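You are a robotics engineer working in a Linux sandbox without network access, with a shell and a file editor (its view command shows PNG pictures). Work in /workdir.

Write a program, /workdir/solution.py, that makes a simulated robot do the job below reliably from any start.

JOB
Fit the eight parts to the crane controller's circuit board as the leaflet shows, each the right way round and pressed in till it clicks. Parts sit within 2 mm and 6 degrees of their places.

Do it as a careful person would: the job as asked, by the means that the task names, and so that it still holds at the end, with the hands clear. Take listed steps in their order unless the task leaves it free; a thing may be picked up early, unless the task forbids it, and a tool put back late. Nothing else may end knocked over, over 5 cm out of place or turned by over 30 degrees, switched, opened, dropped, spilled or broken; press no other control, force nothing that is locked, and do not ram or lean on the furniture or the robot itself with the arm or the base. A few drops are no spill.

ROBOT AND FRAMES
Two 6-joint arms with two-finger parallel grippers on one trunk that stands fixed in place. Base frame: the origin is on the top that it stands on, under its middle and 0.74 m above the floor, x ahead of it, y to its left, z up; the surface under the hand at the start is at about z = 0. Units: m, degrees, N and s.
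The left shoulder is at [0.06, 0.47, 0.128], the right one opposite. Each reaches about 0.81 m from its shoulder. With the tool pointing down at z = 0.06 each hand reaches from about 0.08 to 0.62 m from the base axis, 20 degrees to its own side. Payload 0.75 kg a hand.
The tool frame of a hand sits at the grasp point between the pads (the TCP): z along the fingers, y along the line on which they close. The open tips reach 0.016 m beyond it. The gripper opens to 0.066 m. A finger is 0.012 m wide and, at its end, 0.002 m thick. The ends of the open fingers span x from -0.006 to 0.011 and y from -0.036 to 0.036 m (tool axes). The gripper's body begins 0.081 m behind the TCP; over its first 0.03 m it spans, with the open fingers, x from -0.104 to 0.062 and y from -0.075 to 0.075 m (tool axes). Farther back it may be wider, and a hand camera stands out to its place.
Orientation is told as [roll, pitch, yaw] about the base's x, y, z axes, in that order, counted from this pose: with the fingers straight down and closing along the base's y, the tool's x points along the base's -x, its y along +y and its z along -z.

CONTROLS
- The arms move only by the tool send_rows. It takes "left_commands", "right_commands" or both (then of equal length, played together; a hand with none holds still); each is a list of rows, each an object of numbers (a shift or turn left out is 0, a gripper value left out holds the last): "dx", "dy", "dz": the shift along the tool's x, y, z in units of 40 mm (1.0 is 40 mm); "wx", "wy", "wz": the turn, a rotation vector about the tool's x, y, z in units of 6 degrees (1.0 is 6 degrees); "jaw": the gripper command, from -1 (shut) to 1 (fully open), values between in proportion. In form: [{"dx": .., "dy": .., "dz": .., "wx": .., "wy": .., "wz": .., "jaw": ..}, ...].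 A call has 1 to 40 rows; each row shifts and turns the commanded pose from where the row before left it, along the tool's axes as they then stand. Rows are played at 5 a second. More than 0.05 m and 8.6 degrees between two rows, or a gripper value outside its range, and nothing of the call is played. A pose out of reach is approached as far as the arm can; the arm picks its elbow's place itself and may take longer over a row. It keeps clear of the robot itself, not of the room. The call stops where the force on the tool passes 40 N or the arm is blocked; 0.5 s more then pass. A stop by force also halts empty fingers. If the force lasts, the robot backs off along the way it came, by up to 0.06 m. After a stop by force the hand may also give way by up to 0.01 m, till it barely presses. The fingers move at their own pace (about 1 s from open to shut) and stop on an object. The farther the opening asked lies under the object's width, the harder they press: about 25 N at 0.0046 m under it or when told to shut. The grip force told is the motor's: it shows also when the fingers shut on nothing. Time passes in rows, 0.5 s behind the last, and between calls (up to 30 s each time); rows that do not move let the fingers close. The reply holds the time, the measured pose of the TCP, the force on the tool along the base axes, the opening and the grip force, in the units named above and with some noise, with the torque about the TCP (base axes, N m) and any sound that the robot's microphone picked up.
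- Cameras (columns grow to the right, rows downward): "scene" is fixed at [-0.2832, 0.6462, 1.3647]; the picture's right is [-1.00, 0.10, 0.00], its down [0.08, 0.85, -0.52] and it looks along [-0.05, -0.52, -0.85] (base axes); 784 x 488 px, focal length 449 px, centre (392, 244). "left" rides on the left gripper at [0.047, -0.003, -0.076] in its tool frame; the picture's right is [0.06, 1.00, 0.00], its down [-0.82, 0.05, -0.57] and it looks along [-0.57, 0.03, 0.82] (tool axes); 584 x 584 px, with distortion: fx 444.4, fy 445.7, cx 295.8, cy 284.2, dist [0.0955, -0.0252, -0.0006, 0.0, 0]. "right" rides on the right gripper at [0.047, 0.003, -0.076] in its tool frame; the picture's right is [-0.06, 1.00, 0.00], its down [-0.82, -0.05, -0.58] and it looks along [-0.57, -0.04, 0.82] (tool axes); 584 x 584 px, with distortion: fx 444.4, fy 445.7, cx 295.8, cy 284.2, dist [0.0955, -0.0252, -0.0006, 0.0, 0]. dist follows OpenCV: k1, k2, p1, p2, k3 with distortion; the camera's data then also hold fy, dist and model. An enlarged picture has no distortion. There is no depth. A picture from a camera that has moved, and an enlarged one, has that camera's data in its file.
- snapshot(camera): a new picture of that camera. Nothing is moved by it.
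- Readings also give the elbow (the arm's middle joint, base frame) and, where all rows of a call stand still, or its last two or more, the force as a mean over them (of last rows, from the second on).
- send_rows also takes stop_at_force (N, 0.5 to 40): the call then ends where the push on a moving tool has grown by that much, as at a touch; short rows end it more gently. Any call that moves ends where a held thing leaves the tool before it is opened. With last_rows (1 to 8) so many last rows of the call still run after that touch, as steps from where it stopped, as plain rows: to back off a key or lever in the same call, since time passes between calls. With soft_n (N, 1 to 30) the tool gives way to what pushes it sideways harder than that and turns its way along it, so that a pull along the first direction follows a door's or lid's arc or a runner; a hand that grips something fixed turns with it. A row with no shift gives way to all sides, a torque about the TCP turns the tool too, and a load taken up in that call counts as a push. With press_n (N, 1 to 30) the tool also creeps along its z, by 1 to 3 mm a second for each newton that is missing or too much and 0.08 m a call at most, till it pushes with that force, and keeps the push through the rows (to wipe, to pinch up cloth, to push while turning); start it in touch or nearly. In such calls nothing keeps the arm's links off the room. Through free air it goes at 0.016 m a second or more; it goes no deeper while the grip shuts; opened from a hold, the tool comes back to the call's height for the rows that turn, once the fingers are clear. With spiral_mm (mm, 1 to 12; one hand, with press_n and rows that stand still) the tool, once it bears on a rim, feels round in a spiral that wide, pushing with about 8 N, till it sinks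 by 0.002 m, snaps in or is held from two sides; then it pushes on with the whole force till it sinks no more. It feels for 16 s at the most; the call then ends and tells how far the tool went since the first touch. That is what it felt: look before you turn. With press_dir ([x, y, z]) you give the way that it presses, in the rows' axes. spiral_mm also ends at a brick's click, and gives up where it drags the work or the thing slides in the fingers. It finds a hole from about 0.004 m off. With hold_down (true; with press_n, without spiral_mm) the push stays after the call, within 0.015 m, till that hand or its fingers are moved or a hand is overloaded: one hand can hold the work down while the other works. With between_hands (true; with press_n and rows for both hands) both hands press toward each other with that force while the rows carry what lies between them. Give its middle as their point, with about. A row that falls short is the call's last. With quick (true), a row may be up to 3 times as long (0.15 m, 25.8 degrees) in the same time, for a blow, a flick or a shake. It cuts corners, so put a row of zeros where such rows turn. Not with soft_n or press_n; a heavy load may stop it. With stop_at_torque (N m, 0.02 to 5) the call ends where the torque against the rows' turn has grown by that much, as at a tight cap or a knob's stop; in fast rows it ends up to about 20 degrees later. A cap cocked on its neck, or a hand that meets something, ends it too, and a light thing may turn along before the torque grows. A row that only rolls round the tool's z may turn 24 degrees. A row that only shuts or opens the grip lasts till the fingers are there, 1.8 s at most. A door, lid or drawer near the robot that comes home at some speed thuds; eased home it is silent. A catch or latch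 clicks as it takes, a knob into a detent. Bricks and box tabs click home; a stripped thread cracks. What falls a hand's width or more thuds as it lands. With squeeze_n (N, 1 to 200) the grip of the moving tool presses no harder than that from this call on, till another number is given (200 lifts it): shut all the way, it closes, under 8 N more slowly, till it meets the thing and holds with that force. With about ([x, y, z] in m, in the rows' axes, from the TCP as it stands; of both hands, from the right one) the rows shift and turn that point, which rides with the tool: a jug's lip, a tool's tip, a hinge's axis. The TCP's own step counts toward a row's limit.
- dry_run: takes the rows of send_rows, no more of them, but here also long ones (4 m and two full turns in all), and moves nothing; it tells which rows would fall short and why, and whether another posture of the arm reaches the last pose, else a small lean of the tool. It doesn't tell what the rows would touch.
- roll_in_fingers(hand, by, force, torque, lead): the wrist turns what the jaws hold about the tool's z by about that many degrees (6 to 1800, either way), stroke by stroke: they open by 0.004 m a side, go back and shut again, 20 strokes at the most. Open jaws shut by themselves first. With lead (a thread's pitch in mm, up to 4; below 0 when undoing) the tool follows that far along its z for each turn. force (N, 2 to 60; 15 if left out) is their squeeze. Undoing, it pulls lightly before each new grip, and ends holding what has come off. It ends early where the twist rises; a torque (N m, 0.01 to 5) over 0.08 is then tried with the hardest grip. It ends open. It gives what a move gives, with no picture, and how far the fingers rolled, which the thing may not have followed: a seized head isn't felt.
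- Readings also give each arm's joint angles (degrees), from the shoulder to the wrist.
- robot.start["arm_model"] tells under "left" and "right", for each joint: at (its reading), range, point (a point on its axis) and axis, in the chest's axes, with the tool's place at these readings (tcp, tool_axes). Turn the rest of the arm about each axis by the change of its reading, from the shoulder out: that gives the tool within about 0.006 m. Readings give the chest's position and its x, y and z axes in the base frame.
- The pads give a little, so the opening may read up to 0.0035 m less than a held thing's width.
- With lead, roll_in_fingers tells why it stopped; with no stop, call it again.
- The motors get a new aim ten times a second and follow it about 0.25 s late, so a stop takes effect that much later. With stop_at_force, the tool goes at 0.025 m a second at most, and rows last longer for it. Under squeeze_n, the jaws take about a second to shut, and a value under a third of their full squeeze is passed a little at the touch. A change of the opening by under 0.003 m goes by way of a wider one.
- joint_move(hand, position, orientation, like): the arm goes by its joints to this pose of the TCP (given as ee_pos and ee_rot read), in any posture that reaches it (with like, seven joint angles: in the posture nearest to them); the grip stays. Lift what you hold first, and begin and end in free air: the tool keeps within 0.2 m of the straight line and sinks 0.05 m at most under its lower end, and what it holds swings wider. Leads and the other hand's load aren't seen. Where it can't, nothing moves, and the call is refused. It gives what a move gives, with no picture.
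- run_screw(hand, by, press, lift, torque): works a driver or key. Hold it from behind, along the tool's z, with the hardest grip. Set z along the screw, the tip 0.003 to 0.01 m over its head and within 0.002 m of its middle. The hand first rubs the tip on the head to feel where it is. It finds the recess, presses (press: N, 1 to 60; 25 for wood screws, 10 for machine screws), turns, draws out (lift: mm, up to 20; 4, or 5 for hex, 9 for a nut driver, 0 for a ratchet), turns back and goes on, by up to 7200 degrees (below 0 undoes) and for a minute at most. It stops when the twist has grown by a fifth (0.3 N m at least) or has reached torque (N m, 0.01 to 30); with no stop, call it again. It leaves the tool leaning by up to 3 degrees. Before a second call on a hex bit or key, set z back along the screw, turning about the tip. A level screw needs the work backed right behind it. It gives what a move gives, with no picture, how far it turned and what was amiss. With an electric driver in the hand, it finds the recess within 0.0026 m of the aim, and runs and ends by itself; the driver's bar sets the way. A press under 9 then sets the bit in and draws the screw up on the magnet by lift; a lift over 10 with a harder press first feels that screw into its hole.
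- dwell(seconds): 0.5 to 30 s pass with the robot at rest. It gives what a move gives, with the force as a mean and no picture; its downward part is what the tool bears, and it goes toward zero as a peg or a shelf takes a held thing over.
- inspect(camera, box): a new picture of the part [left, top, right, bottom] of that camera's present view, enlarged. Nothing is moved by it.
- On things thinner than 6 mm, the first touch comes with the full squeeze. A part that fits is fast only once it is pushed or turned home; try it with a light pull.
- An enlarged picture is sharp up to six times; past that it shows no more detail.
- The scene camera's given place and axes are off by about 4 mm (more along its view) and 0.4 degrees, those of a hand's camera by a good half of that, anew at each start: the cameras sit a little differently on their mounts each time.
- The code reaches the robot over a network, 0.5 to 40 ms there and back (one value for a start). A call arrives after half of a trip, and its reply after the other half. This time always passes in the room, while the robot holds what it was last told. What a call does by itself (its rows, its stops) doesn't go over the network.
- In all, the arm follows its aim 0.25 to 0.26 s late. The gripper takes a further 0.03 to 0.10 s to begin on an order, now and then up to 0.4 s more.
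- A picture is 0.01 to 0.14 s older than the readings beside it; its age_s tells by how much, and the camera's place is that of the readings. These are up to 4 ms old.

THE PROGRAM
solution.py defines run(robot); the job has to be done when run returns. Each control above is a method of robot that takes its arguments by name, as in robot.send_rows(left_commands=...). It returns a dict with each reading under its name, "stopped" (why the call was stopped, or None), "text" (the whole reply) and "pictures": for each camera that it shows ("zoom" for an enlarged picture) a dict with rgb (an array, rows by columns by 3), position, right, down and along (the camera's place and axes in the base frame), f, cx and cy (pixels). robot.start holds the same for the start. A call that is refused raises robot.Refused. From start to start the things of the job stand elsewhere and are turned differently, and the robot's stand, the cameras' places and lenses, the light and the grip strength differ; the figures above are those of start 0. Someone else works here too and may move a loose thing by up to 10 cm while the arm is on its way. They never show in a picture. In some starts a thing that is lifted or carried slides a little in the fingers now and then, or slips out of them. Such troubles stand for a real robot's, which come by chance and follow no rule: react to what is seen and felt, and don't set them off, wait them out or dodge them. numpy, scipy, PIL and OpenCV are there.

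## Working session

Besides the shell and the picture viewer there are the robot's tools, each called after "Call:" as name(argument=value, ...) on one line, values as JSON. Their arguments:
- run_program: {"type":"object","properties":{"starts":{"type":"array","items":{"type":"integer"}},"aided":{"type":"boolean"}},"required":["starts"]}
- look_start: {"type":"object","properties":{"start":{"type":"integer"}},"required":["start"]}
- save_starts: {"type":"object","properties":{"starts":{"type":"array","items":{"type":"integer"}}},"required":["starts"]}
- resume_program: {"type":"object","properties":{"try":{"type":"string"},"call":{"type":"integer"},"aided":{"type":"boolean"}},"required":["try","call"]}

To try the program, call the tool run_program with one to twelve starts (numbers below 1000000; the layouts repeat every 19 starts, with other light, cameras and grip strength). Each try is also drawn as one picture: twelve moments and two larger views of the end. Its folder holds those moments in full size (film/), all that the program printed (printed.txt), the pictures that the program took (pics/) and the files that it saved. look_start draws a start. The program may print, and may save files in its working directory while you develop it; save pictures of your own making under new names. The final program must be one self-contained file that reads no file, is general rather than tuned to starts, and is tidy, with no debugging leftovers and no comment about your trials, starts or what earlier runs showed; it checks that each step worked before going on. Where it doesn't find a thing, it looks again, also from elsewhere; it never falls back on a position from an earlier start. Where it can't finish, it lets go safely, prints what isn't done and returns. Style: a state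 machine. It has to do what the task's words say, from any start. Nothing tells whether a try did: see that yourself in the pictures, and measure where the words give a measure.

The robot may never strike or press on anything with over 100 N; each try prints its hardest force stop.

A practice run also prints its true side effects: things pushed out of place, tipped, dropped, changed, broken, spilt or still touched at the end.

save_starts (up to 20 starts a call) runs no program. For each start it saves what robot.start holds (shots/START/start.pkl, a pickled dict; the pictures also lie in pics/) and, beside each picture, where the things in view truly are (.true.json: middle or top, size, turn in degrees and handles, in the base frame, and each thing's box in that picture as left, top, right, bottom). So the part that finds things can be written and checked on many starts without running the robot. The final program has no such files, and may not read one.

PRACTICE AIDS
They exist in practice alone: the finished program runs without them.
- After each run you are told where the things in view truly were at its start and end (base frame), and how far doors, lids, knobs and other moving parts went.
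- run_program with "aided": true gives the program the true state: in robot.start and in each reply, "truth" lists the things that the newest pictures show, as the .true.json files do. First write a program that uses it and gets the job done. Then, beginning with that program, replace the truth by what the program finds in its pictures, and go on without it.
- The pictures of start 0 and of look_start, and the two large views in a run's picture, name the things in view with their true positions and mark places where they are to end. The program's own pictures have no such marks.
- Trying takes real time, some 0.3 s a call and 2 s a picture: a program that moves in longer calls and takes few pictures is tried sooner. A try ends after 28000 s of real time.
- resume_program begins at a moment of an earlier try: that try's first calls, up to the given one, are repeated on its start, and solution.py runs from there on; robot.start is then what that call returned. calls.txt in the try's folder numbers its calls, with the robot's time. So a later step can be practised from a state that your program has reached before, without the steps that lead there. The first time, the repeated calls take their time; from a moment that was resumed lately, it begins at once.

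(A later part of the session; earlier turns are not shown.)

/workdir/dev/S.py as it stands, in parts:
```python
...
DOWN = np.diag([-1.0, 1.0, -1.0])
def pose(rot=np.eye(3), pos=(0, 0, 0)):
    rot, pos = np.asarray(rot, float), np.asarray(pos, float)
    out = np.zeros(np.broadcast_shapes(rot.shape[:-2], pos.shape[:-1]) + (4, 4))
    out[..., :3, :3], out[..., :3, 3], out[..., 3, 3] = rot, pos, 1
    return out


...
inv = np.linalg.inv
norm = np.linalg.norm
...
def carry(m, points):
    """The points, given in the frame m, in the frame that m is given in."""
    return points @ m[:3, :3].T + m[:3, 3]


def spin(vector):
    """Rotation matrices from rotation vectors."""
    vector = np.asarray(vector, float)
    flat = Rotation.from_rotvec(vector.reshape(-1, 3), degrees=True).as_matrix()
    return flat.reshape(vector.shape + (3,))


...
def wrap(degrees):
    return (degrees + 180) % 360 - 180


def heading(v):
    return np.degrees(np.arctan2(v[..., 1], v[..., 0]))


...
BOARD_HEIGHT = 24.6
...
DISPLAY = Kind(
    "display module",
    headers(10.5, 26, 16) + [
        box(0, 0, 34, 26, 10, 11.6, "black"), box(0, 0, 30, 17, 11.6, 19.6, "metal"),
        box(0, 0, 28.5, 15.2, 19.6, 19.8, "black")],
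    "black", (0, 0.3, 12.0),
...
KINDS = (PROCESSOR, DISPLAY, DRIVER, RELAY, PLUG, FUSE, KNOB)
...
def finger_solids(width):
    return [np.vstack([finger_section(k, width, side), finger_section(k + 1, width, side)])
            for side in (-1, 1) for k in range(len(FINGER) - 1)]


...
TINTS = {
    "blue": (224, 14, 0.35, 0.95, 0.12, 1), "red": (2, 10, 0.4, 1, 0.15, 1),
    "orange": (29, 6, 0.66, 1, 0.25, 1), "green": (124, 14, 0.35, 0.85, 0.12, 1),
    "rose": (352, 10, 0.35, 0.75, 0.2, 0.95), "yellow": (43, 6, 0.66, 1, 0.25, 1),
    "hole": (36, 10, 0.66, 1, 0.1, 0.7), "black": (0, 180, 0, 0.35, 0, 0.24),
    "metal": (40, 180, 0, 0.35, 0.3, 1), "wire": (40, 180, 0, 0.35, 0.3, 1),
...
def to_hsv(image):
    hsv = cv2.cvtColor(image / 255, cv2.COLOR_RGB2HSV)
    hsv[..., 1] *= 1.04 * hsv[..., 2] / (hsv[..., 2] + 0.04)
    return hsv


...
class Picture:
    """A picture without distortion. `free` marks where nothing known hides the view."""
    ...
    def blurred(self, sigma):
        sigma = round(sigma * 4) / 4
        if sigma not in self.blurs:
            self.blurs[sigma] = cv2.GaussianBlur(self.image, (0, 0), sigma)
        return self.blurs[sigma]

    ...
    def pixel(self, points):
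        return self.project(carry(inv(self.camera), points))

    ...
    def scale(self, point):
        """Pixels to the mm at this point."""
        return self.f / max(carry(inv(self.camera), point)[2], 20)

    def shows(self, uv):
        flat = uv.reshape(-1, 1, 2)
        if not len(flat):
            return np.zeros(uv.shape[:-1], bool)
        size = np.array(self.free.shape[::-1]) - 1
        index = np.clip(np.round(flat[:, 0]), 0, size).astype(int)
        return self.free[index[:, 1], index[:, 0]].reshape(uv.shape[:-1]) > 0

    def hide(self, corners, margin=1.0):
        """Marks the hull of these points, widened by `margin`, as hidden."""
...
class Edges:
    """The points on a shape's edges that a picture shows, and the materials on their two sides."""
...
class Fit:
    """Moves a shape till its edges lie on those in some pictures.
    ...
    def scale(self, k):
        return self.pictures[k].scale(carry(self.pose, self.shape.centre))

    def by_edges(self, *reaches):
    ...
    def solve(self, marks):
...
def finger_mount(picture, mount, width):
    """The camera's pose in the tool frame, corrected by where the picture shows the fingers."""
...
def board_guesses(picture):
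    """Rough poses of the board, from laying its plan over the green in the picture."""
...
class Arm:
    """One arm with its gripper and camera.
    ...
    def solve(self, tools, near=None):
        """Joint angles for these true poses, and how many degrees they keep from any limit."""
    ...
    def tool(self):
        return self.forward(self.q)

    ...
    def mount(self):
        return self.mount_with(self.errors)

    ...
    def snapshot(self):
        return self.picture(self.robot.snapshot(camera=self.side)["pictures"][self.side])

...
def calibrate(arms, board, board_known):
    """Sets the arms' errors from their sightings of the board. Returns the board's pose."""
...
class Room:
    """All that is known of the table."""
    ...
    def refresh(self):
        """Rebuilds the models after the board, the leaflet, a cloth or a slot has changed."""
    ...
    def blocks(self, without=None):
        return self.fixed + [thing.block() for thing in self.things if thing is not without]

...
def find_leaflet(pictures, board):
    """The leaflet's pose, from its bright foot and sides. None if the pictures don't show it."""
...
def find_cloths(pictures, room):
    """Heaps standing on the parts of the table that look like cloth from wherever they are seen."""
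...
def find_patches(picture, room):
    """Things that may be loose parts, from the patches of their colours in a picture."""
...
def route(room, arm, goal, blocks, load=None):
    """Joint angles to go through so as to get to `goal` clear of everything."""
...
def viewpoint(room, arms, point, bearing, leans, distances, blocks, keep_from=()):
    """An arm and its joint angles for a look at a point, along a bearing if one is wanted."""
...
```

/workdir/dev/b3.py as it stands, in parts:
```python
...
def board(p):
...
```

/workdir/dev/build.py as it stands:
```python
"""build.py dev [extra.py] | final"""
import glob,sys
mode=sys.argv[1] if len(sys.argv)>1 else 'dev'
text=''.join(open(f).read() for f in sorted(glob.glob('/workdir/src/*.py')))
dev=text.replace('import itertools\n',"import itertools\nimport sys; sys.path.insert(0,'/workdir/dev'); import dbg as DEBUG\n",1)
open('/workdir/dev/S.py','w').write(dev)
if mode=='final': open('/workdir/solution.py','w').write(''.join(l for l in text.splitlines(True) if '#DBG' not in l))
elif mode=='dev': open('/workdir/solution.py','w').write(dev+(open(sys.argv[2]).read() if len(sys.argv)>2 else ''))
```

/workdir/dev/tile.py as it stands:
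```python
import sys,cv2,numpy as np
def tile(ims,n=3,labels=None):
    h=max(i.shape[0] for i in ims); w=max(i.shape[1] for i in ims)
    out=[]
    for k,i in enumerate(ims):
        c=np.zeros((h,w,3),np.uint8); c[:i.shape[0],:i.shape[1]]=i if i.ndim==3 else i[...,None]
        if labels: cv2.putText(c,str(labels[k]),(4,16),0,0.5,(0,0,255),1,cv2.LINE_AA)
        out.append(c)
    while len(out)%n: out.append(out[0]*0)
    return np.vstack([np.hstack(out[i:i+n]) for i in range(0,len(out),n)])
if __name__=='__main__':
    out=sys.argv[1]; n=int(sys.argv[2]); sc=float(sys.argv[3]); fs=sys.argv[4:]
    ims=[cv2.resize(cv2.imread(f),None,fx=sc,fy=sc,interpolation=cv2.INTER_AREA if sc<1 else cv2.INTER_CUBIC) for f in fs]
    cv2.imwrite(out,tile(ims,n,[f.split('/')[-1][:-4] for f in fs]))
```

```bash
cd /workdir; cat > src/h_job.py <<'E'


# ---------------------------------------------------------------- the job

class Trouble(Exception):
    """A step did not work out."""


class Job:
    """The state machine. Each state is a method that returns the next one."""

    def __init__(self, robot):
        self.robot, self.room = robot, Room()
        self.arms = [Arm(robot, side) for side in ("right", "left")]
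        self.parked = set()
        self.slot = self.thing = self.plan = self.held = None

    # -- getting about

    def park(self, arm):
        if arm not in self.parked:
            goal = arm.solve(pose(DOWN, [200, np.copysign(400, arm.pivots[0, 1]), 250]))[0]
            stopped = arm.follow(route(self.room, arm, goal, self.room.blocks()))
            if stopped:
                raise Trouble(f"the {arm.side} arm was stopped: {stopped}")
            self.parked.add(arm)

    def travel(self, arm, goal, pace=40.0):
        for other in self.arms:
            if other is not arm:
                self.park(other)
        self.parked.discard(arm)
        load = None if self.held is None else carry(self.held, self.slot.kind.hull)
        path = route(self.room, arm, goal, self.room.blocks(None if load is None else self.thing), load)
        stopped = arm.follow(path, pace, rest=1)
        if stopped:
            raise Trouble(f"the {arm.side} arm was stopped: {stopped}")

    def go_look(self, arms, point, bearing, leans, distances, keep_from=()):
        """Brings a camera to look at a point. Returns its arm, or None if none gets there."""
        arm, q = viewpoint(self.room, arms, point, bearing, leans, distances, self.room.blocks(), keep_from)
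        if arm:
            self.travel(arm, q)
        return arm

    def sight_board(self, arm, picture, search=False):
        """Finds the board in a picture and calibrates the arms by it. Tells if it was found."""
        room = self.room
        guesses = ([] if room.board is None else [room.board]) + (board_guesses(picture) if search else [])
        fit = max((Fit(room.board_shape, [picture], guess).by_edges(9, 6, 4, 2, 1) for guess in guesses),
                  key=lambda tried: tried.support)
        DEBUG.note("board", pose=fit.pose, quality=fit.quality, count=fit.count)  #DBG
        if fit.quality < 0.48 or fit.count < 250:
            return False
        self.learn_from(arm, picture, fit)
        return True

    def learn_from(self, arm, picture, fit):
        room = self.room
        spread = inv(fit.certainty) + np.diag([0.12] * 3 + [0.4] * 3) ** 2
        arm.sightings.append((arm.q, inv(picture.camera) @ fit.pose, np.linalg.cholesky(inv(spread)).T))
        if room.board is None:
            room.board = pose(spin(heading(fit.pose[:3, 0]) * Z), [*fit.pose[:2, 3], BOARD_HEIGHT])
        room.board = calibrate(self.arms, room.board, bool(room.things))
        room.refresh()

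    # -- states

    def start(self):
        for arm in self.arms:
            picture = Picture(self.robot.start["pictures"][arm.side], np.eye(4))
            arm.plain_mount, quality = finger_mount(picture, arm.plain_mount, arm.width)
            DEBUG.say("fingers", arm.side, quality)  #DBG
        return self.find_board

    def find_board(self):
        for y, bearing in ((-60, 40), (100, 60), (-220, 20), (-60, 120), (100, 120)):
            arm = self.go_look(self.arms[:1], np.array([240.0, y, 25]), bearing, (0,), (330, 300))
            if arm and self.sight_board(arm, arm.snapshot(), True):
                return self.calibrate_arms
        raise Trouble("the board is not to be seen")

    def calibrate_arms(self):
        for arm in self.arms:
            out = heading(self.room.board[:3, 3] - arm.pivots[1])
            for turn, lean, distance in ((0, -15, 300), (70, 10, 270), (-70, 0, 240), (-140, -10, 220),
                                         (0, 15, 200), (140, -10, 220)):
                if self.go_look([arm], self.room.board[:3, 3], out + turn, (lean, 0), (distance, 270)):
                    self.sight_board(arm, arm.snapshot(), len(arm.sightings) < 3)
        return self.survey

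    def survey(self):
        room, views = self.room, []
        for arm, alongs in zip(self.arms[::-1], ((-90, -270), (90, 270))):
            for along, across in itertools.product(alongs, (-130, 130)):
                point = carry(room.board, np.array([along, across, 0.0]))
                if self.go_look([arm], point, heading(point - arm.pivots[1]), (-10, 0, -20), (330, 300, 360)):
                    views.append(arm.snapshot())
                    DEBUG.note("survey")  #DBG
            if arm is self.arms[1]:
                pass
        self.views = views
        return None


def run(robot):
    job = Job(robot)
    state = job.start
    while state:
        state = state()
E
cat > dev/dbg.py <<'E'
import pickle,numpy as np,cv2,time
np.set_printoptions(precision=2,suppress=True,linewidth=200)
tried=[]; moves=[]; pics=[]; on=False; robot=None; notes=[]; calls=0; truth={}; clock=0.0
def slim(r): return {k:v for k,v in r.items() if k not in('pictures','truth')}
class Counted:
    def __init__(s,r): s._r=r; s.start=r.start; s.Refused=r.Refused; take(r.start)
    def __getattr__(s,n):
        f=getattr(s._r,n)
        def g(**k):
            global calls
            calls+=1; r=f(**k); take(r); return r
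        return g
def take(r):
    global clock,last_truth
    clock=r.get('time',clock)
    if r.get('pictures') and r.get('truth') is not None: last_truth=r['truth']
last_truth=None
def begin(r):
    global on,robot
    on=True; robot=Counted(r); return robot
def say(*a):
    print('[%d %.0fs]'%(calls,clock),*[('%.2f'%x if isinstance(x,(float,np.floating)) else x) for x in a],flush=True)
def sent(arm,last,rows,options):
    if on: moves.append(dict(side=arm.side,call=calls,cmd=np.array(last),q=arm.q.copy(),opt=options,n=len(rows),r=slim(arm.reply),lag=arm.lag.copy(),aim=getattr(arm,'aim',None)))
def picture(arm,data,pic):
    pic.index=len(pics)
    if on: pics.append(dict(side=arm.side,call=calls,data=dict(data,rgb=cv2.imencode('.jpg',data['rgb'][:,:,::-1],[cv2.IMWRITE_JPEG_QUALITY,97,cv2.IMWRITE_JPEG_SAMPLING_FACTOR,cv2.IMWRITE_JPEG_SAMPLING_FACTOR_444])[1]),q=arm.q.copy(),width=arm.width,camera=pic.camera,tool=arm.tool,time=arm.reply['time'],truth=last_truth))
def note(tag,**k):
    if on: notes.append(dict(tag=tag,pic=len(pics)-1,call=calls,**k))
def save():
    pickle.dump(dict(moves=moves,pics=pics,notes=notes,start=slim(robot.start)),open('dbg.pkl','wb'))
def load(run):
    import glob
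    d=pickle.load(open(glob.glob(f'/workdir/runs/{run}*/dbg.pkl')[0],'rb'))
    for p in d['pics']: p['data']['rgb']=cv2.imdecode(p['data']['rgb'],1)[:,:,::-1].copy()
    return d
def repic(S,p):
    pic=S.Picture(p['data'],p['camera'])
    for c in S.finger_solids(p['width']): pic.hide(S.carry(p['tool'],c))
    return pic
def bgr(pic,gamma=.8,mask=True):
    im=(255*(np.clip(pic.image[:,:,::-1],0,255)/255.)**gamma).astype(np.uint8).copy()
    if mask: im[pic.free==0]=im[pic.free==0]//2+np.uint8([60,0,0])
    return im
def draw(S,shape,pic,m,col=(0,255,255),im=None,gamma=.8):
    if im is None: im=bgr(pic,gamma)
    for u in S.Edges(shape,pic,m).uv: cv2.circle(im,tuple(np.round(u*16).astype(int)),14,col,-1,cv2.LINE_AA,4)
    return im
E
cat > dev/x_run.py <<'E'


_run = run
def run(robot):
    try:
        _run(DEBUG.begin(robot))
    finally:
        DEBUG.save()
E
cat > dev/fake.py <<'E'
"""A kinematic stand-in, to check the motion code before it runs on the robot."""
import sys; sys.path.insert(0,'/workdir/dev')
import pickle
from S import *
class R: pass
r=R(); r.start=pickle.load(open('/workdir/shots/2/start.pkl','rb'))
job=Job(r); room=job.room
for a in job.arms:
    print(a.side,a.q, a.solve(pose(DOWN,[200,np.copysign(400,a.pivots[0,1]),250])))
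    def follow(path,pace=40,a=a,**k):
        a.q=path[-1]; print('  ',a.side,len(path),a.q.round(0),a.tool[:3,3].round(0),'bearing',heading(a.tool[:3,:3]@a.mount[:3,2]).round(0))
    a.follow=follow; a.snapshot=lambda:None
job.sight_board=lambda *a:True
job.find_board()
room.board=pose(spin(-90*Z),[288,-85,24.6]); room.refresh()
job.calibrate_arms(); print('survey'); job.survey()
E
python dev/build.py lib && python dev/fake.py
```

```text
right [52.04 16.7  68.77  0.1  95.77 51.6 ] (array([ 26.5 , -38.35, 118.85,   0.02,  99.54,  26.45]), array(26.46))
left [ 53.42  26.25  48.71  -0.   106.3   53.07] (array([ 26.62, -38.31, 118.83,   0.02,  99.52,  26.57]), array(26.48))
   left 1 [ 27. -38. 119.   0. 100.  27.] [200. 400. 250.] bearing 3.0
   right 1 [76. -1. 90.  0. 91. 36.] [ 148. -129.  237.] bearing 37.0
   right 1 [ 60.  18.  66.   0. 111.   1.] [ 258. -124.  230.] bearing 54.0
   right 1 [ 40.  12.  87.  10.  81. -91.] [ 355. -175.  167.] bearing 127.0
   right 1 [68. 15. 84.  0. 81. 79.] [219. -68. 158.] bearing -14.0
   right 1 [ 59.  20.  79.   7.  74. 139.] [285. -45. 150.] bearing -85.0
   right 1 [ 60.  -2. 117.  -0.  49.   1.] [ 247. -148.  107.] bearing 57.0
   right 1 [  59.   19.   80.   -7.   73. -139.] [327. -75. 150.] bearing -165.0
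   right 1 [ 26. -38. 119.   0. 100.  26.] [ 200. -400.  250.] bearing -3.0
   left 1 [ 68.  31.  49.   0. 101.   1.] [245.   6. 211.] bearing -64.0
   left 1 [80. 36. 49. -9. 91. 62.] [180. -55. 167.] bearing -15.0
   left 1 [ 62.  48.  27.  -0. 105. -55.] [318. -20. 158.] bearing -114.0
   left 1 [ 64.  46.  36.  -0.  99. -44.] [304. -26. 141.] bearing -104.0
   left 1 [68. 25. 79. -0. 61.  0.] [257. -16. 107.] bearing -65.0
   left 1 [ 72.  48.  32.   0. 100.  44.] [232. -59. 141.] bearing -24.0
survey
   left 1 [ 79.  16.  65.   0. 109.   1.] [136.  79. 254.] bearing -74.0
   left 1 [ 53.  24.  54.   0. 102.   1.] [343.  93. 237.] bearing -49.0
   left 1 [ 72. -19. 105.   0. 104.   1.] [127. 255. 254.] bearing -67.0
   left 1 [ 39.  12.  71.   0. 108.   1.] [354. 228. 254.] bearing -34.0
   left 1 [ 27. -38. 119.   0. 100.  27.] [200. 400. 250.] bearing 3.0
   right 1 [ 73. -17. 104.   0. 103.   1.] [ 128. -246.  253.] bearing 67.0
   right 1 [ 40.  13.  69.   0. 108.   1.] [ 355. -219.  253.] bearing 35.0
   right 1 [ 52. -47. 128.   0. 109.   3.] [ 111. -402.  225.] bearing 45.0
   right 1 [ 19.  -5.  91.   0. 103.   1.] [ 343. -372.  253.] bearing 13.0
```

```bash
cd /workdir; python dev/build.py dev dev/x_run.py
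```

```text
(no output)
```

Call:
run_program(starts=[2,14,3,5], aided=true)

```text
start 2: the program ran to its end; ended at 78 s after 45 calls; force stops 0; side effects: none; picture: runs/008_start2/film.png
truly, at the start (base frame, m): processor module middle [0.154, 0.052, 0.022], turned 14.0 degrees; motor driver middle [0.195, 0.198, 0.012], turned -4.0 degrees; motor driver middle [0.245, 0.152, 0.026], turned 153.0 degrees; relay middle [0.31, -0.224, 0.027], turned 121.0 degrees; terminal plug middle [0.33, -0.308, 0.025], turned -136.0 degrees; cartridge fuse middle [0.354, -0.007, 0.025], turned -50.0 degrees; speed knob middle [0.103, -0.23, 0.008], turned 166.0 degrees; controller circuit board middle [0.238, -0.085, 0.028], turned -90.0 degrees; circuit kit board middle [0.25, -0.085, 0.009], turned -90.0 degrees; circuit leaflet middle [0.524, -0.037, 0.133], turned -89.0 degrees; teal club t-shirt middle [0.351, 0.331, 0.038], its own corners (two of the hem, then the upper outer ends) [[0.269, 0.344, 0.002], [0.361, 0.358, 0.002], [0.37, 0.231, 0.001], [0.295, 0.407, 0.002]], the middle of its top edge [0.441, 0.272, 0.001], 16% lying open
truly, at the end (base frame, m): processor module middle [0.154, 0.052, 0.022], turned 14.0 degrees; motor driver middle [0.195, 0.198, 0.012], turned -4.0 degrees; motor driver middle [0.245, 0.152, 0.026], turned 153.0 degrees; relay middle [0.31, -0.224, 0.027], turned 121.0 degrees; terminal plug middle [0.33, -0.308, 0.025], turned -136.0 degrees; cartridge fuse middle [0.354, -0.007, 0.025], turned -50.0 degrees; speed knob middle [0.103, -0.23, 0.008], turned 166.0 degrees; teal club t-shirt middle [0.351, 0.331, 0.038], its own corners (two of the hem, then the upper outer ends) [[0.269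, 0.344, 0.002], [0.361, 0.358, 0.002], [0.37, 0.231, 0.001], [0.295, 0.407, 0.002]], the middle of its top edge [0.441, 0.272, 0.001], 16% lying open; teal club t-shirt middle [0.354, -0.557, 0.035], its own corners (two of the hem, then the upper outer ends) [[0.38, -0.6, 0.001], [0.343, -0.56, 0.001], [0.379, -0.447, 0.001], [0.388, -0.527, 0.001]], the middle of its top edge [0.373, -0.533, 0.066], 16% lying open; controller circuit board middle [0.238, -0.085, 0.028], turned -90.0 degrees; circuit kit board middle [0.25, -0.085, 0.009], turned -90.0 degrees; circuit leaflet middle [0.524, -0.037, 0.133], turned -89.0 degrees
[0 0s] fingers right 1.00
[0 0s] fingers left 0.98

start 14: the program ran to its end; ended at 84 s after 45 calls; force stops 0; side effects: none; picture: runs/008_start14/film.png
truly, at the start (base frame, m): processor module middle [0.161, 0.128, 0.013], turned 89.0 degrees; display module middle [0.464, 0.075, 0.018], turned -171.0 degrees; motor driver middle [0.207, 0.267, 0.011], turned -176.0 degrees; motor driver middle [0.441, 0.178, 0.012], turned -108.0 degrees; relay middle [0.132, -0.282, 0.014], turned 23.0 degrees; terminal plug middle [0.197, -0.132, 0.025], turned -84.0 degrees; cartridge fuse middle [0.247, -0.302, 0.011], turned -17.0 degrees; speed knob middle [0.364, -0.181, 0.021], turned -41.0 degrees; controller circuit board middle [0.288, -0.035, 0.028], turned -90.0 degrees; circuit kit board middle [0.3, -0.035, 0.009], turned -90.0 degrees; circuit leaflet middle [0.573, -0.027, 0.133], turned -88.0 degrees; teal club t-shirt middle [0.404, -0.507, 0.035], its own corners (two of the hem, then the upper outer ends) [[0.43, -0.55, 0.001], [0.393, -0.51, 0.001], [0.429, -0.397, 0.001], [0.438, -0.477,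 0.001]], the middle of its top edge [0.423, -0.483, 0.066], 16% lying open; teal club t-shirt middle [0.401, 0.381, 0.038], its own corners (two of the hem, then the upper outer ends) [[0.319, 0.394, 0.002], [0.411, 0.408, 0.002], [0.42, 0.281, 0.001], [0.345, 0.457, 0.002]], the middle of its top edge [0.491, 0.322, 0.001], 16% lying open
truly, at the end (base frame, m): processor module middle [0.161, 0.128, 0.013], turned 89.0 degrees; display module middle [0.464, 0.075, 0.018], turned -171.0 degrees; motor driver middle [0.207, 0.267, 0.011], turned -176.0 degrees; motor driver middle [0.441, 0.178, 0.012], turned -108.0 degrees; relay middle [0.132, -0.282, 0.014], turned 23.0 degrees; terminal plug middle [0.197, -0.132, 0.025], turned -84.0 degrees; cartridge fuse middle [0.247, -0.302, 0.011], turned -17.0 degrees; speed knob middle [0.364, -0.181, 0.021], turned -41.0 degrees; teal club t-shirt middle [0.404, -0.507, 0.035], its own corners (two of the hem, then the upper outer ends) [[0.43, -0.55, 0.001], [0.393, -0.51, 0.001], [0.429, -0.397, 0.001], [0.438, -0.477, 0.001]], the middle of its top edge [0.423, -0.483, 0.066], 16% lying open; teal club t-shirt middle [0.401, 0.381, 0.038], its own corners (two of the hem, then the upper outer ends) [[0.319, 0.394, 0.002], [0.411, 0.408, 0.002], [0.42, 0.281, 0.001], [0.345, 0.457, 0.002]], the middle of its top edge [0.491, 0.322, 0.001], 16% lying open; controller circuit board middle [0.288, -0.035, 0.028], turned -90.0 degrees; circuit kit board middle [0.3, -0.035, 0.009], turned -90.0 degrees; circuit leaflet middle [0.573, -0.027, 0.133], turned -88.0 degrees
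[0 0s] fingers right 0.99
[0 0s] fingers left 1.00

start 3: the program ran to its end; ended at 83 s after 45 calls; force stops 0; side effects: none; picture: runs/008_start3/film.png
truly, at the start (base frame, m): processor module middle [0.406, 0.067, 0.022], turned -21.0 degrees; display module middle [0.415, 0.234, 0.011], turned 117.0 degrees; motor driver middle [0.4, 0.018, 0.026], turned -177.0 degrees; motor driver middle [0.467, -0.122, 0.011], turned 67.0 degrees; relay middle [0.359, -0.221, 0.027], turned 156.0 degrees; terminal plug middle [0.253, -0.347, 0.011], turned -109.0 degrees; cartridge fuse middle [0.165, -0.218, 0.011], turned 87.0 degrees; speed knob middle [0.194, -0.334, 0.008], turned 61.0 degrees; controller circuit board middle [0.288, -0.035, 0.028], turned -90.0 degrees; circuit kit board middle [0.3, -0.035, 0.009], turned -90.0 degrees; circuit leaflet middle [0.576, -0.045, 0.133], turned -90.0 degrees; teal club t-shirt middle [0.404, -0.506, 0.035], its own corners (two of the hem, then the upper outer ends) [[0.431, -0.55, 0.001], [0.393, -0.51, 0.001], [0.429, -0.396, 0.001], [0.438, -0.477, 0.001]], the middle of its top edge [0.423, -0.483, 0.066], 16% lying open; teal club t-shirt middle [0.401, 0.381, 0.038], its own corners (two of the hem, then the upper outer ends) [[0.319, 0.394, 0.002], [0.411, 0.408, 0.002], [0.42, 0.281, 0.001], [0.345, 0.457, 0.002]], the middle of its top edge [0.491, 0.322, 0.001], 16% lying open
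truly, at the end (base frame, m): processor module middle [0.406, 0.067, 0.022], turned -21.0 degrees; display module middle [0.415, 0.234, 0.011], turned 117.0 degrees; motor driver middle [0.4, 0.018, 0.026], turned -177.0 degrees; motor driver middle [0.467, -0.122, 0.011], turned 67.0 degrees; relay middle [0.359, -0.221, 0.027], turned 156.0 degrees; terminal plug middle [0.253, -0.347, 0.011], turned -109.0 degrees; cartridge fuse middle [0.165, -0.218, 0.011], turned 87.0 degrees; speed knob middle [0.194, -0.334, 0.008], turned 61.0 degrees; teal club t-shirt middle [0.404, -0.506, 0.035], its own corners (two of the hem, then the upper outer ends) [[0.431, -0.55, 0.001], [0.393, -0.51, 0.001], [0.429, -0.396, 0.001], [0.438, -0.477, 0.001]], the middle of its top edge [0.423, -0.483, 0.066], 16% lying open; teal club t-shirt middle [0.401, 0.381, 0.038], its own corners (two of the hem, then the upper outer ends) [[0.319, 0.394, 0.002], [0.411, 0.408, 0.002], [0.42, 0.281, 0.001], [0.345, 0.457, 0.002]], the middle of its top edge [0.491, 0.322, 0.001], 16% lying open; controller circuit board middle [0.288, -0.035, 0.028], turned -90.0 degrees; circuit kit board middle [0.3, -0.035, 0.009], turned -90.0 degrees; circuit leaflet middle [0.576, -0.045, 0.133], turned -90.0 degrees
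[0 0s] fingers right 1.00
[0 0s] fingers left 0.90

start 5: the program ran to its end; ended at 84 s after 45 calls; force stops 0; side effects: none; picture: runs/008_start5/film.png
truly, at the start (base frame, m): processor module middle [0.3, -0.062, 0.022], turned -8.0 degrees; display module middle [0.357, 0.23, 0.01], turned 132.0 degrees; motor driver middle [0.341, 0.002, 0.012], turned -173.0 degrees; relay middle [0.282, -0.193, 0.027], turned -149.0 degrees; circuit leaflet middle [0.476, -0.073, 0.133], turned -92.0 degrees; controller circuit board middle [0.188, -0.035, 0.028], turned -90.0 degrees; circuit kit board middle [0.2, -0.035, 0.009], turned -90.0 degrees; teal club t-shirt middle [0.304, -0.507, 0.035], its own corners (two of the hem, then the upper outer ends) [[0.33, -0.55, 0.001], [0.293, -0.51, 0.001], [0.329, -0.397, 0.001], [0.338, -0.477, 0.001]], the middle of its top edge [0.323, -0.483, 0.066], 16% lying open; teal club t-shirt middle [0.301, 0.381, 0.038], its own corners (two of the hem, then the upper outer ends) [[0.219, 0.394, 0.002], [0.311, 0.408, 0.002], [0.32, 0.281, 0.001], [0.245, 0.457, 0.002]], the middle of its top edge [0.391, 0.322, 0.001], 16% lying open
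truly, at the end (base frame, m): processor module middle [0.3, -0.062, 0.022], turned -8.0 degrees; display module middle [0.357, 0.23, 0.01], turned 132.0 degrees; motor driver middle [0.341, 0.002, 0.012], turned -173.0 degrees; motor driver middle [0.171, 0.126, 0.026], turned -49.0 degrees; relay middle [0.282, -0.193, 0.027], turned -149.0 degrees; terminal plug middle [0.23, -0.336, 0.011], turned -27.0 degrees; cartridge fuse middle [0.296, 0.029, 0.025], turned 130.0 degrees; teal club t-shirt middle [0.301, 0.381, 0.038], its own corners (two of the hem, then the upper outer ends) [[0.219, 0.394, 0.002], [0.311, 0.408, 0.002], [0.32, 0.281, 0.001], [0.245, 0.457, 0.002]], the middle of its top edge [0.391, 0.322, 0.001], 16% lying open; teal club t-shirt middle [0.304, -0.507, 0.035], its own corners (two of the hem, then the upper outer ends) [[0.33, -0.55, 0.001], [0.293, -0.51, 0.001], [0.329, -0.397, 0.001], [0.338, -0.477, 0.001]], the middle of its top edge [0.323, -0.483, 0.066], 16% lying open; circuit leaflet middle [0.476, -0.073, 0.133], turned -92.0 degrees; controller circuit board middle [0.188, -0.035, 0.028], turned -90.0 degrees; circuit kit board middle [0.2, -0.035, 0.009], turned -90.0 degrees
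[0 0s] fingers right 0.89
[0 0s] fingers left 0.94
```

```bash
cd /workdir; ls runs; du -sh runs/008*
```

```text
002_start0
003_start0
004_start0
005_start0
005_start1
005_start7
006_start1
007_start1
008_start14
008_start2
008_start3
008_start5
18M	runs/008_start14
18M	runs/008_start2
19M	runs/008_start3
19M	runs/008_start5
```

```bash
cd /workdir; cat > dev/s1.py <<'E'
import sys; sys.path.insert(0,'/workdir/dev')
import dbg,time,glob
from S import *
from tile import tile
K={k.name:k for k in KINDS}
for run in sys.argv[1:]:
    d=dbg.load(run); print(run,[(round(n['quality'],2),n['count']) for n in d['notes'] if n['tag']=='board'])
    B=[n for n in d['notes'] if n['tag']=='board'][-1]['pose']; B=pose(spin(heading(B[:3,0])*Z),[*B[:2,3],BOARD_HEIGHT])
    print(' board',B[:3,3],heading(B[:3,0]))
    print(' lag',d['moves'][-1]['lag'].T)
    room=Room(); room.board=B; room.refresh()
    views=[dbg.repic(sys.modules['S'],d['pics'][n['pic']]) for n in d['notes'] if n['tag']=='survey']
    truth={}
    for p in d['pics']:
        for t in p['truth'] or []: truth[(t['name'],tuple(t['centre']))]=t
    t0=time.time(); room.leaflet=find_leaflet(views,B); L=[t for t in truth.values() if 'leaflet' in t['name']][0]
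    print(' leaflet',None if room.leaflet is None else (carry(room.leaflet,96.5*X),heading(room.leaflet[:3,0])),L['centre'],L['yaw']+90,round(time.time()-t0,1))
    t0=time.time(); room.cloths=find_cloths(views,room); print(' cloths',[(c.min(0).round(),c.max(0).round()) for c in room.cloths],round(time.time()-t0,1)); room.refresh()
    ims=[]; t0=time.time()
    for v in views:
        im=dbg.bgr(v,1,False)
        for th in find_patches(v,room):
            uv=v.pixel(th.point).astype(int); ok=any(K.get(t['name']) is th.kind and norm(np.array(t['centre'])*1000-th.point)<20 for t in truth.values())
            cv2.circle(im,tuple(uv),18,(0,255,0) if ok else (0,0,255),1); cv2.putText(im,'%s %.1f'%(th.kind.colour,th.merit),tuple(uv+[12,-12]),0,.5,(255,0,255),1,cv2.LINE_AA)
        ims.append(im)
    print(time.time()-t0)
    cv2.imwrite(f'/tmp/{run}.png',cv2.resize(tile(ims,4),None,fx=.8,fy=.8,interpolation=cv2.INTER_AREA))
E
python dev/s1.py 008_start2 008_start14 008_start3 008_start5
```

```text
008_start2 [(np.float64(0.57), 1975), (np.float64(0.7), 1759), (np.float64(0.55), 1806), (np.float64(0.55), 1746), (np.float64(0.68), 1677), (np.float64(0.66), 1558), (np.float64(0.64), 1687), (np.float64(0.71), 1866), (np.float64(0.63), 1731), (np.float64(0.67), 1663), (np.float64(0.71), 1508), (np.float64(0.69), 1585), (np.float64(0.62), 1715)]
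 board [238.49 -84.49  24.6 ] -89.60198509447218
 lag [[-0.04  1.27 -0.4   0.15  0.26  0.08]
 [ 0.    0.   -0.    0.   -0.    0.  ]
 [ 0.04  0.52  0.44 -0.05  0.28  0.55]]
 leaflet (array([527.04, -37.63,   0.  ]), np.float64(0.8980149055278119)) [0.524, -0.037, 0.133] 1.0 0.4
 cloths [(array([ 252., -658.,    0.]), array([ 450., -442.,  135.])), (array([294., 230.,   0.]), array([450., 392., 135.]))] 0.1
0.6022932529449463
008_start14 [(np.float64(0.57), 2060), (np.float64(0.73), 1744), (np.float64(0.6), 1791), (np.float64(0.6), 1769), (np.float64(0.7), 1763), (np.float64(0.7), 1660), (np.float64(0.66), 1645), (np.float64(0.7), 2078), (np.float64(0.57), 1802), (np.float64(0.64), 1716), (np.float64(0.69), 1694), (np.float64(0.67), 1550), (np.float64(0.7), 1673)]
 board [280.79 -32.75  24.6 ] -89.85565625463364
 lag [[ 0.17  0.55 -0.11  0.42 -0.14  0.  ]
 [ 0.    0.   -0.    0.    0.   -0.  ]
 [ 0.21  0.62  0.45  0.02  0.13  0.48]]
 leaflet (array([521.34, -52.15,   0.  ]), np.float64(0.14434374536635602)) [0.573, -0.027, 0.133] 2.0 0.4
 cloths [(array([ 318., -508.,    0.]), array([ 456., -394.,  135.])), (array([318., 284.,   0.]), array([486., 446., 135.]))] 0.1
0.5840938091278076
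008_start3 [(np.float64(0.59), 2024), (np.float64(0.73), 2012), (np.float64(0.64), 1877), (np.float64(0.62), 1828), (np.float64(0.7), 1763), (np.float64(0.69), 1683), (np.float64(0.71), 1741), (np.float64(0.69), 2081), (np.float64(0.56), 1860), (np.float64(0.62), 1674), (np.float64(0.66), 1705), (np.float64(0.67), 1658), (np.float64(0.69), 1676)]
 board [290.97 -33.68  24.6 ] -89.67591029830369
 lag [[ 0.09  1.08 -0.44  0.04  0.09  0.18]
 [ 0.    0.   -0.    0.    0.    0.  ]
 [ 0.2   0.58  0.49 -0.    0.21  0.57]]
 leaflet (array([582.53, -43.03,   0.  ]), np.float64(0.3240897016962917)) [0.576, -0.045, 0.133] 0.0 0.4
 cloths [(array([ 330., -544.,    0.]), array([ 504., -394.,  135.])), (array([330., 278.,   0.]), array([498., 446., 135.]))] 0.1
0.634166955947876
008_start5 [(np.float64(0.66), 1885), (np.float64(0.71), 1733), (np.float64(0.55), 1761), (np.float64(0.64), 1700), (np.float64(0.66), 1665), (np.float64(0.67), 1612), (np.float64(0.66), 1626), (np.float64(0.67), 2028), (np.float64(0.61), 1957), (np.float64(0.63), 1619), (np.float64(0.68), 1673), (np.float64(0.66), 1634), (np.float64(0.68), 1682)]
 board [194.46 -31.13  24.6 ] -89.99437695271558
 lag [[-0.24  0.94 -0.37  0.37  0.21 -0.17]
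 [ 0.    0.    0.    0.   -0.   -0.  ]
 [ 0.05  0.44  0.41 -0.09  0.22  0.57]]
 leaflet (array([482.99, -71.47,   0.  ]), np.float64(-1.9943769527155957)) [0.476, -0.073, 0.133] -2.0 0.5
 cloths [(array([ 204., -556.,    0.]), array([ 414., -388.,  135.])), (array([204., 278.,   0.]), array([420., 446., 135.]))] 0.1
0.7032122611999512
```

View /tmp/008_start14.png

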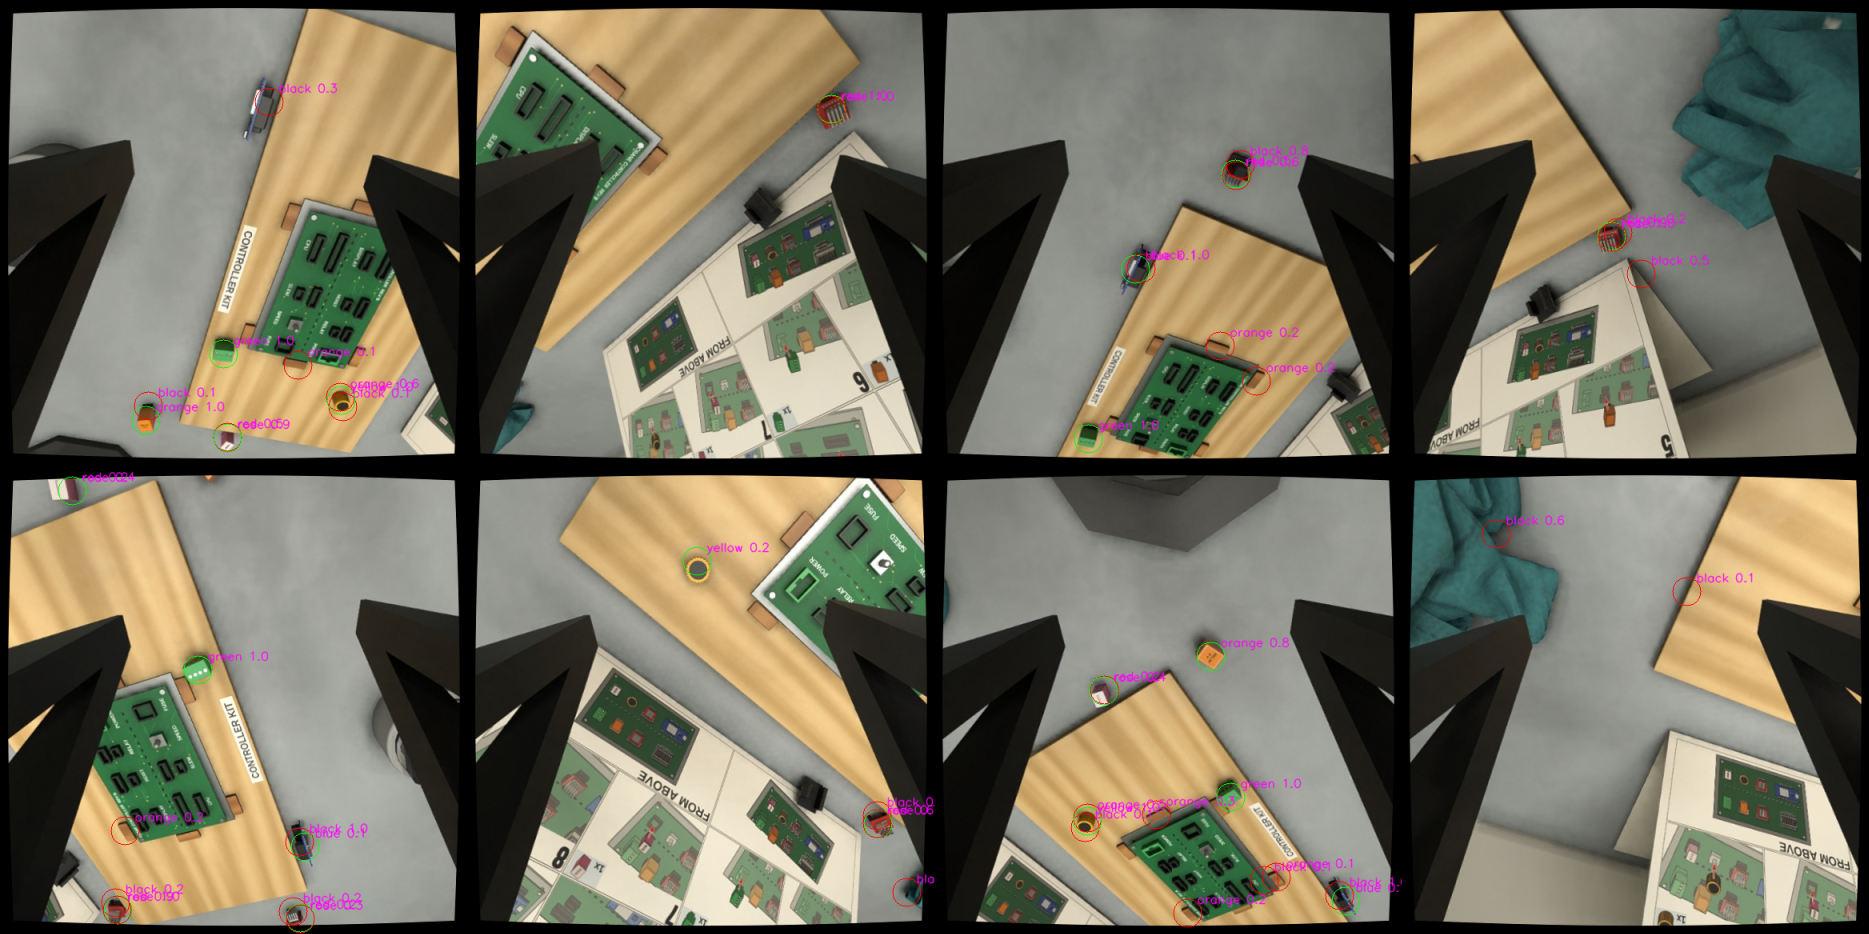

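```bash
cd /workdir; cat > dev/s2.py <<'E'
import sys; sys.path.insert(0,'/workdir/dev')
import pickle,json,glob
from S import *
np.set_printoptions(precision=2,suppress=True,linewidth=200)
for s in range(19):
    st=pickle.load(open(f'shots/{s}/start.pkl','rb')); out=[]
    for h in('left','right'):
        im=st['pictures'][h]['rgb'].astype(np.float32); hsv=to_hsv(cv2.GaussianBlur(im,(0,0),1.5))
        def med(m): 
            c=np.median(im[m],0) if m.sum()>300 else np.zeros(3,np.float32); x=to_hsv(c[None,None].astype(np.float32))[0,0]; return '%3.0f %.2f %.2f'%tuple(x)
        grey=(hsv[...,1]<.15)&(hsv[...,2]>.35)&(hsv[...,2]<.8); g=np.median(im[grey],0)
        out.append('wood %s pcb %s grey %s %3.0f'%(med((abs(hsv[...,0]-35)<10)&(hsv[...,1]>.3)&(hsv[...,2]>.4)),med((abs(hsv[...,0]-138)<20)&(hsv[...,1]>.4)&(hsv[...,2]>.15)),g/g[1],g[1]))
    print(s,' | '.join(out))
E
python dev/s2.py
```

```text
0 wood  36 0.49 0.81 pcb 128 0.45 0.44 grey [1.01 1.   0.92] 147 | wood  39 0.42 0.77 pcb 134 0.45 0.43 grey [0.96 1.   0.95] 153
1 wood  37 0.42 0.90 pcb   0 0.00 0.00 grey [0.98 1.   0.96] 166 | wood  42 0.36 0.73 pcb 131 0.52 0.51 grey [0.91 1.   1.02] 151
2 wood  35 0.44 0.68 pcb   0 0.00 0.00 grey [0.99 1.   0.96] 119 | wood  35 0.44 0.65 pcb   0 0.00 0.00 grey [1.   1.   0.96] 140
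3 wood  34 0.44 0.69 pcb 135 0.43 0.38 grey [1.01 1.   0.96] 137 | wood  36 0.41 0.77 pcb 137 0.44 0.38 grey [0.97 1.   0.99] 146
4 wood  35 0.42 0.91 pcb   0 0.00 0.00 grey [1.02 1.   0.96] 163 | wood  37 0.37 0.92 pcb   0 0.00 0.00 grey [1.02 1.   0.96] 170
5 wood  33 0.39 0.57 pcb 131 0.46 0.38 grey [1.02 1.   0.98] 165 | wood  36 0.35 0.79 pcb   0 0.00 0.00 grey [0.94 1.   1.03] 163
6 wood  36 0.39 0.84 pcb 138 0.44 0.56 grey [0.97 1.   0.99] 149 | wood  36 0.43 0.80 pcb 134 0.45 0.44 grey [0.99 1.   0.95] 155
7 wood  32 0.45 0.63 pcb   0 0.00 0.00 grey [1.04 1.   0.99] 104 | wood  34 0.43 0.67 pcb   0 0.00 0.00 grey [1.03 1.   0.95] 150
8 wood  34 0.44 0.85 pcb   0 0.00 0.00 grey [1.01 1.   0.95] 152 | wood  34 0.43 0.78 pcb 127 0.48 0.61 grey [0.99 1.   0.97] 145
9 wood  37 0.45 0.81 pcb 130 0.44 0.52 grey [0.98 1.   0.94] 161 | wood  35 0.45 0.95 pcb 128 0.45 0.53 grey [1.02 1.   0.94] 169
10 wood  34 0.42 0.92 pcb   0 0.00 0.00 grey [1.   1.   0.98] 161 | wood   0 0.00 0.00 pcb   0 0.00 0.00 grey [1.03 1.   0.94] 156
11 wood  40 0.32 0.75 pcb 143 0.42 0.31 grey [0.95 1.   0.99] 154 | wood  37 0.35 0.73 pcb   0 0.00 0.00 grey [0.96 1.   1.01] 139
12 wood  34 0.42 0.79 pcb   0 0.00 0.00 grey [1.01 1.   0.97] 146 | wood  32 0.61 0.54 pcb   0 0.00 0.00 grey [0.98 1.   0.96] 146
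13 wood  33 0.46 0.87 pcb 130 0.42 0.47 grey [1.04 1.   0.97] 141 | wood  35 0.44 0.74 pcb 132 0.42 0.39 grey [1.   1.   0.95] 148
14 wood  37 0.46 0.62 pcb 130 0.44 0.40 grey [1.02 1.   0.92] 132 | wood  37 0.43 0.83 pcb 132 0.45 0.45 grey [1.   1.   0.93] 144
15 wood  35 0.43 0.64 pcb 127 0.50 0.41 grey [1.04 1.   0.94] 160 | wood  33 0.43 0.82 pcb 127 0.42 0.73 grey [1.05 1.   0.94] 131
16 wood  37 0.41 0.64 pcb   0 0.00 0.00 grey [0.99 1.   0.94] 118 | wood  36 0.44 0.67 pcb   0 0.00 0.00 grey [1.04 1.   0.92] 139
17 wood  34 0.43 0.80 pcb 134 0.44 0.44 grey [1.   1.   0.97] 147 | wood  35 0.43 0.84 pcb 133 0.42 0.45 grey [1.01 1.   0.95] 164
18 wood  35 0.45 0.73 pcb 131 0.42 0.41 grey [1.   1.   0.95] 132 | wood  33 0.48 0.82 pcb 127 0.41 0.40 grey [1.04 1.   0.95] 147
```

```bash
cd /workdir; cat > dev/s3.py <<'E'
import sys; sys.path.insert(0,'/workdir/dev')
import dbg,time,glob
from S import *
import S
from tile import tile
K={k.name:k for k in KINDS}
rows=[]
for run in sys.argv[1:]:
    d=dbg.load(run)
    B=[n for n in d['notes'] if n['tag']=='board'][-1]['pose']
    P=[d['pics'][n['pic']] for n in d['notes'] if n['tag']=='survey']; views=[dbg.repic(S,p) for p in P]
    for side in('left','right'):
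        vs=[v for v,p in zip(views,P) if p['side']==side]; px=np.vstack([v.blurred(1.5)[v.free>0][::7] for v in vs]); hsv=to_hsv(px[None])[0]
        g=np.median(px[(hsv[:,1]<.14)&(hsv[:,2]>.35)&(hsv[:,2]<.72)],0); print(run,side,g/g[1],g[1])
        for v in vs: v.image*=(np.array([1,1,.97])*g[1]/g).astype(np.float32); v.blurs={}
    truth={}
    for p in d['pics']:
        for t in p['truth'] or []: truth[(t['name'],tuple(t['centre']))]=t
    off=B[:3,3]-np.array([t for t in truth.values() if t['name'].startswith('controller')][0]['centre'])*1000; off[2]=0
    for t in truth.values():
        if t['name'] in K:
            c=np.array(t['centre'])*1000+off; k=K[t['name']]; px=[]
            for v in views:
                uv=v.pixel(c)
                if v.shows(uv):
                    r=int(16*v.scale(c)); u,w=uv.astype(int); h=to_hsv(v.blurred(1.0)[max(w-r,0):w+r,max(u-r,0):u+r]).reshape(-1,3); T=TINTS[k.colour]
                    px.append(h[(abs(wrap(h[:,0]-T[0]))<25)&(h[:,1]>(.62 if k.colour in('orange','yellow') else .33))&(h[:,2]>.12)] if k is not DISPLAY else h[h[:,2]<.3])
            px=np.vstack(px); px[:,0]=wrap(px[:,0]-T[0])+T[0]
            rows.append((k.colour,run,t['tilt'],len(px),np.percentile(px,[10,50,90],axis=0).T if len(px) else None))
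for r in sorted(rows,key=lambda r:r[0]): print(*r[:4],*(r[4] if r[4] is not None else []))
E
python dev/s3.py 008_start2 008_start14 008_start3 008_start5
```

```text
008_start2 left [0.99 1.   0.96] 136.83623
008_start2 right [0.99 1.   0.98] 148.14075
008_start14 left [0.98 1.   0.95] 135.6212
008_start14 right [0.99 1.   0.96] 153.82903
008_start3 left [1.01 1.   0.98] 161.64264
008_start3 right [0.97 1.   1.  ] 162.0041
008_start5 left [0.95 1.   1.03] 146.43904
008_start5 right [0.94 1.   1.02] 151.518
black 008_start2 180 1245 [ 0.67 38.1  56.32] [0.01 0.05 0.11] [0.09 0.17 0.28]
black 008_start14 135 4303 [27.3  40.54 53.65] [0.03 0.09 0.14] [0.06 0.13 0.18]
black 008_start3 6 2129 [17.93 26.55 43.18] [0.06 0.13 0.16] [0.13 0.2  0.27]
black 008_start5 0 2765 [-84.54  18.44  42.37] [0.01 0.07 0.13] [0.12 0.23 0.28]
blue 008_start2 0 1341 [223.47 226.22 228.11] [0.36 0.46 0.62] [0.38 0.52 0.59]
blue 008_start14 90 188 [224.06 225.42 227.02] [0.34 0.39 0.48] [0.2  0.37 0.47]
blue 008_start3 0 2557 [222.6  224.74 227.39] [0.38 0.53 0.64] [0.39 0.54 0.68]
blue 008_start5 0 1245 [223.86 225.38 227.75] [0.37 0.5  0.61] [0.39 0.53 0.62]
green 008_start2 0 2023 [105.42 123.54 126.84] [0.39 0.45 0.52] [0.32 0.6  0.66]
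green 008_start14 0 1623 [101.7  121.62 126.69] [0.38 0.44 0.52] [0.26 0.64 0.76]
green 008_start3 0 641 [124.95 127.14 128.14] [0.36 0.43 0.46] [0.34 0.7  0.73]
green 008_start5 0 1705 [126.62 129.02 131.14] [0.36 0.42 0.51] [0.32 0.71 0.78]
orange 008_start2 0 2928 [26.35 27.62 31.17] [0.67 0.77 0.85] [0.45 0.76 0.91]
orange 008_start14 0 774 [25.98 28.1  29.95] [0.66 0.72 0.8 ] [0.46 0.85 0.9 ]
orange 008_start3 0 3580 [25.92 28.26 32.39] [0.65 0.73 0.81] [0.55 0.82 0.98]
orange 008_start5 0 1664 [26.43 27.52 30.39] [0.66 0.73 0.82] [0.5  0.8  0.88]
red 008_start2 0 1061 [2.75 3.66 6.35] [0.37 0.46 0.6 ] [0.35 0.51 0.63]
red 008_start2 0 884 [ 3.68  7.73 22.8 ] [0.36 0.44 0.66] [0.29 0.61 0.74]
red 008_start14 109 394 [2.63 4.56 6.81] [0.37 0.53 0.71] [0.16 0.3  0.48]
red 008_start14 0 1859 [ 4.06  5.74 14.35] [0.37 0.58 0.71] [0.29 0.47 0.58]
red 008_start3 0 2093 [ 4.76 10.22 23.48] [0.43 0.62 0.74] [0.31 0.57 0.75]
red 008_start3 109 1423 [3.15 3.86 6.89] [0.4  0.67 0.79] [0.23 0.45 0.65]
red 008_start5 0 1115 [1.66 2.55 3.69] [0.39 0.56 0.68] [0.33 0.49 0.62]
red 008_start5 0 2976 [ 3.14  9.24 23.27] [0.41 0.53 0.67] [0.37 0.64 0.79]
rose 008_start2 0 750 [356.38 363.   372.54] [0.45 0.5  0.52] [0.38 0.48 0.62]
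rose 008_start14 0 474 [348.22 350.29 355.45] [0.35 0.39 0.45] [0.33 0.4  0.46]
rose 008_start3 0 344 [347.1  348.82 352.91] [0.35 0.39 0.45] [0.29 0.36 0.47]
rose 008_start5 0 391 [357.49 365.28 373.55] [0.42 0.47 0.49] [0.38 0.46 0.55]
yellow 008_start2 0 583 [35.87 37.87 40.82] [0.64 0.7  0.76] [0.27 0.36 0.73]
yellow 008_start14 0 701 [35.45 36.45 41.34] [0.65 0.79 0.87] [0.37 0.46 0.75]
yellow 008_start3 0 181 [36.45 37.15 43.06] [0.64 0.74 0.78] [0.37 0.44 0.64]
yellow 008_start5 0 629 [34.23 37.87 40.56] [0.63 0.71 0.8 ] [0.32 0.53 0.8 ]
```

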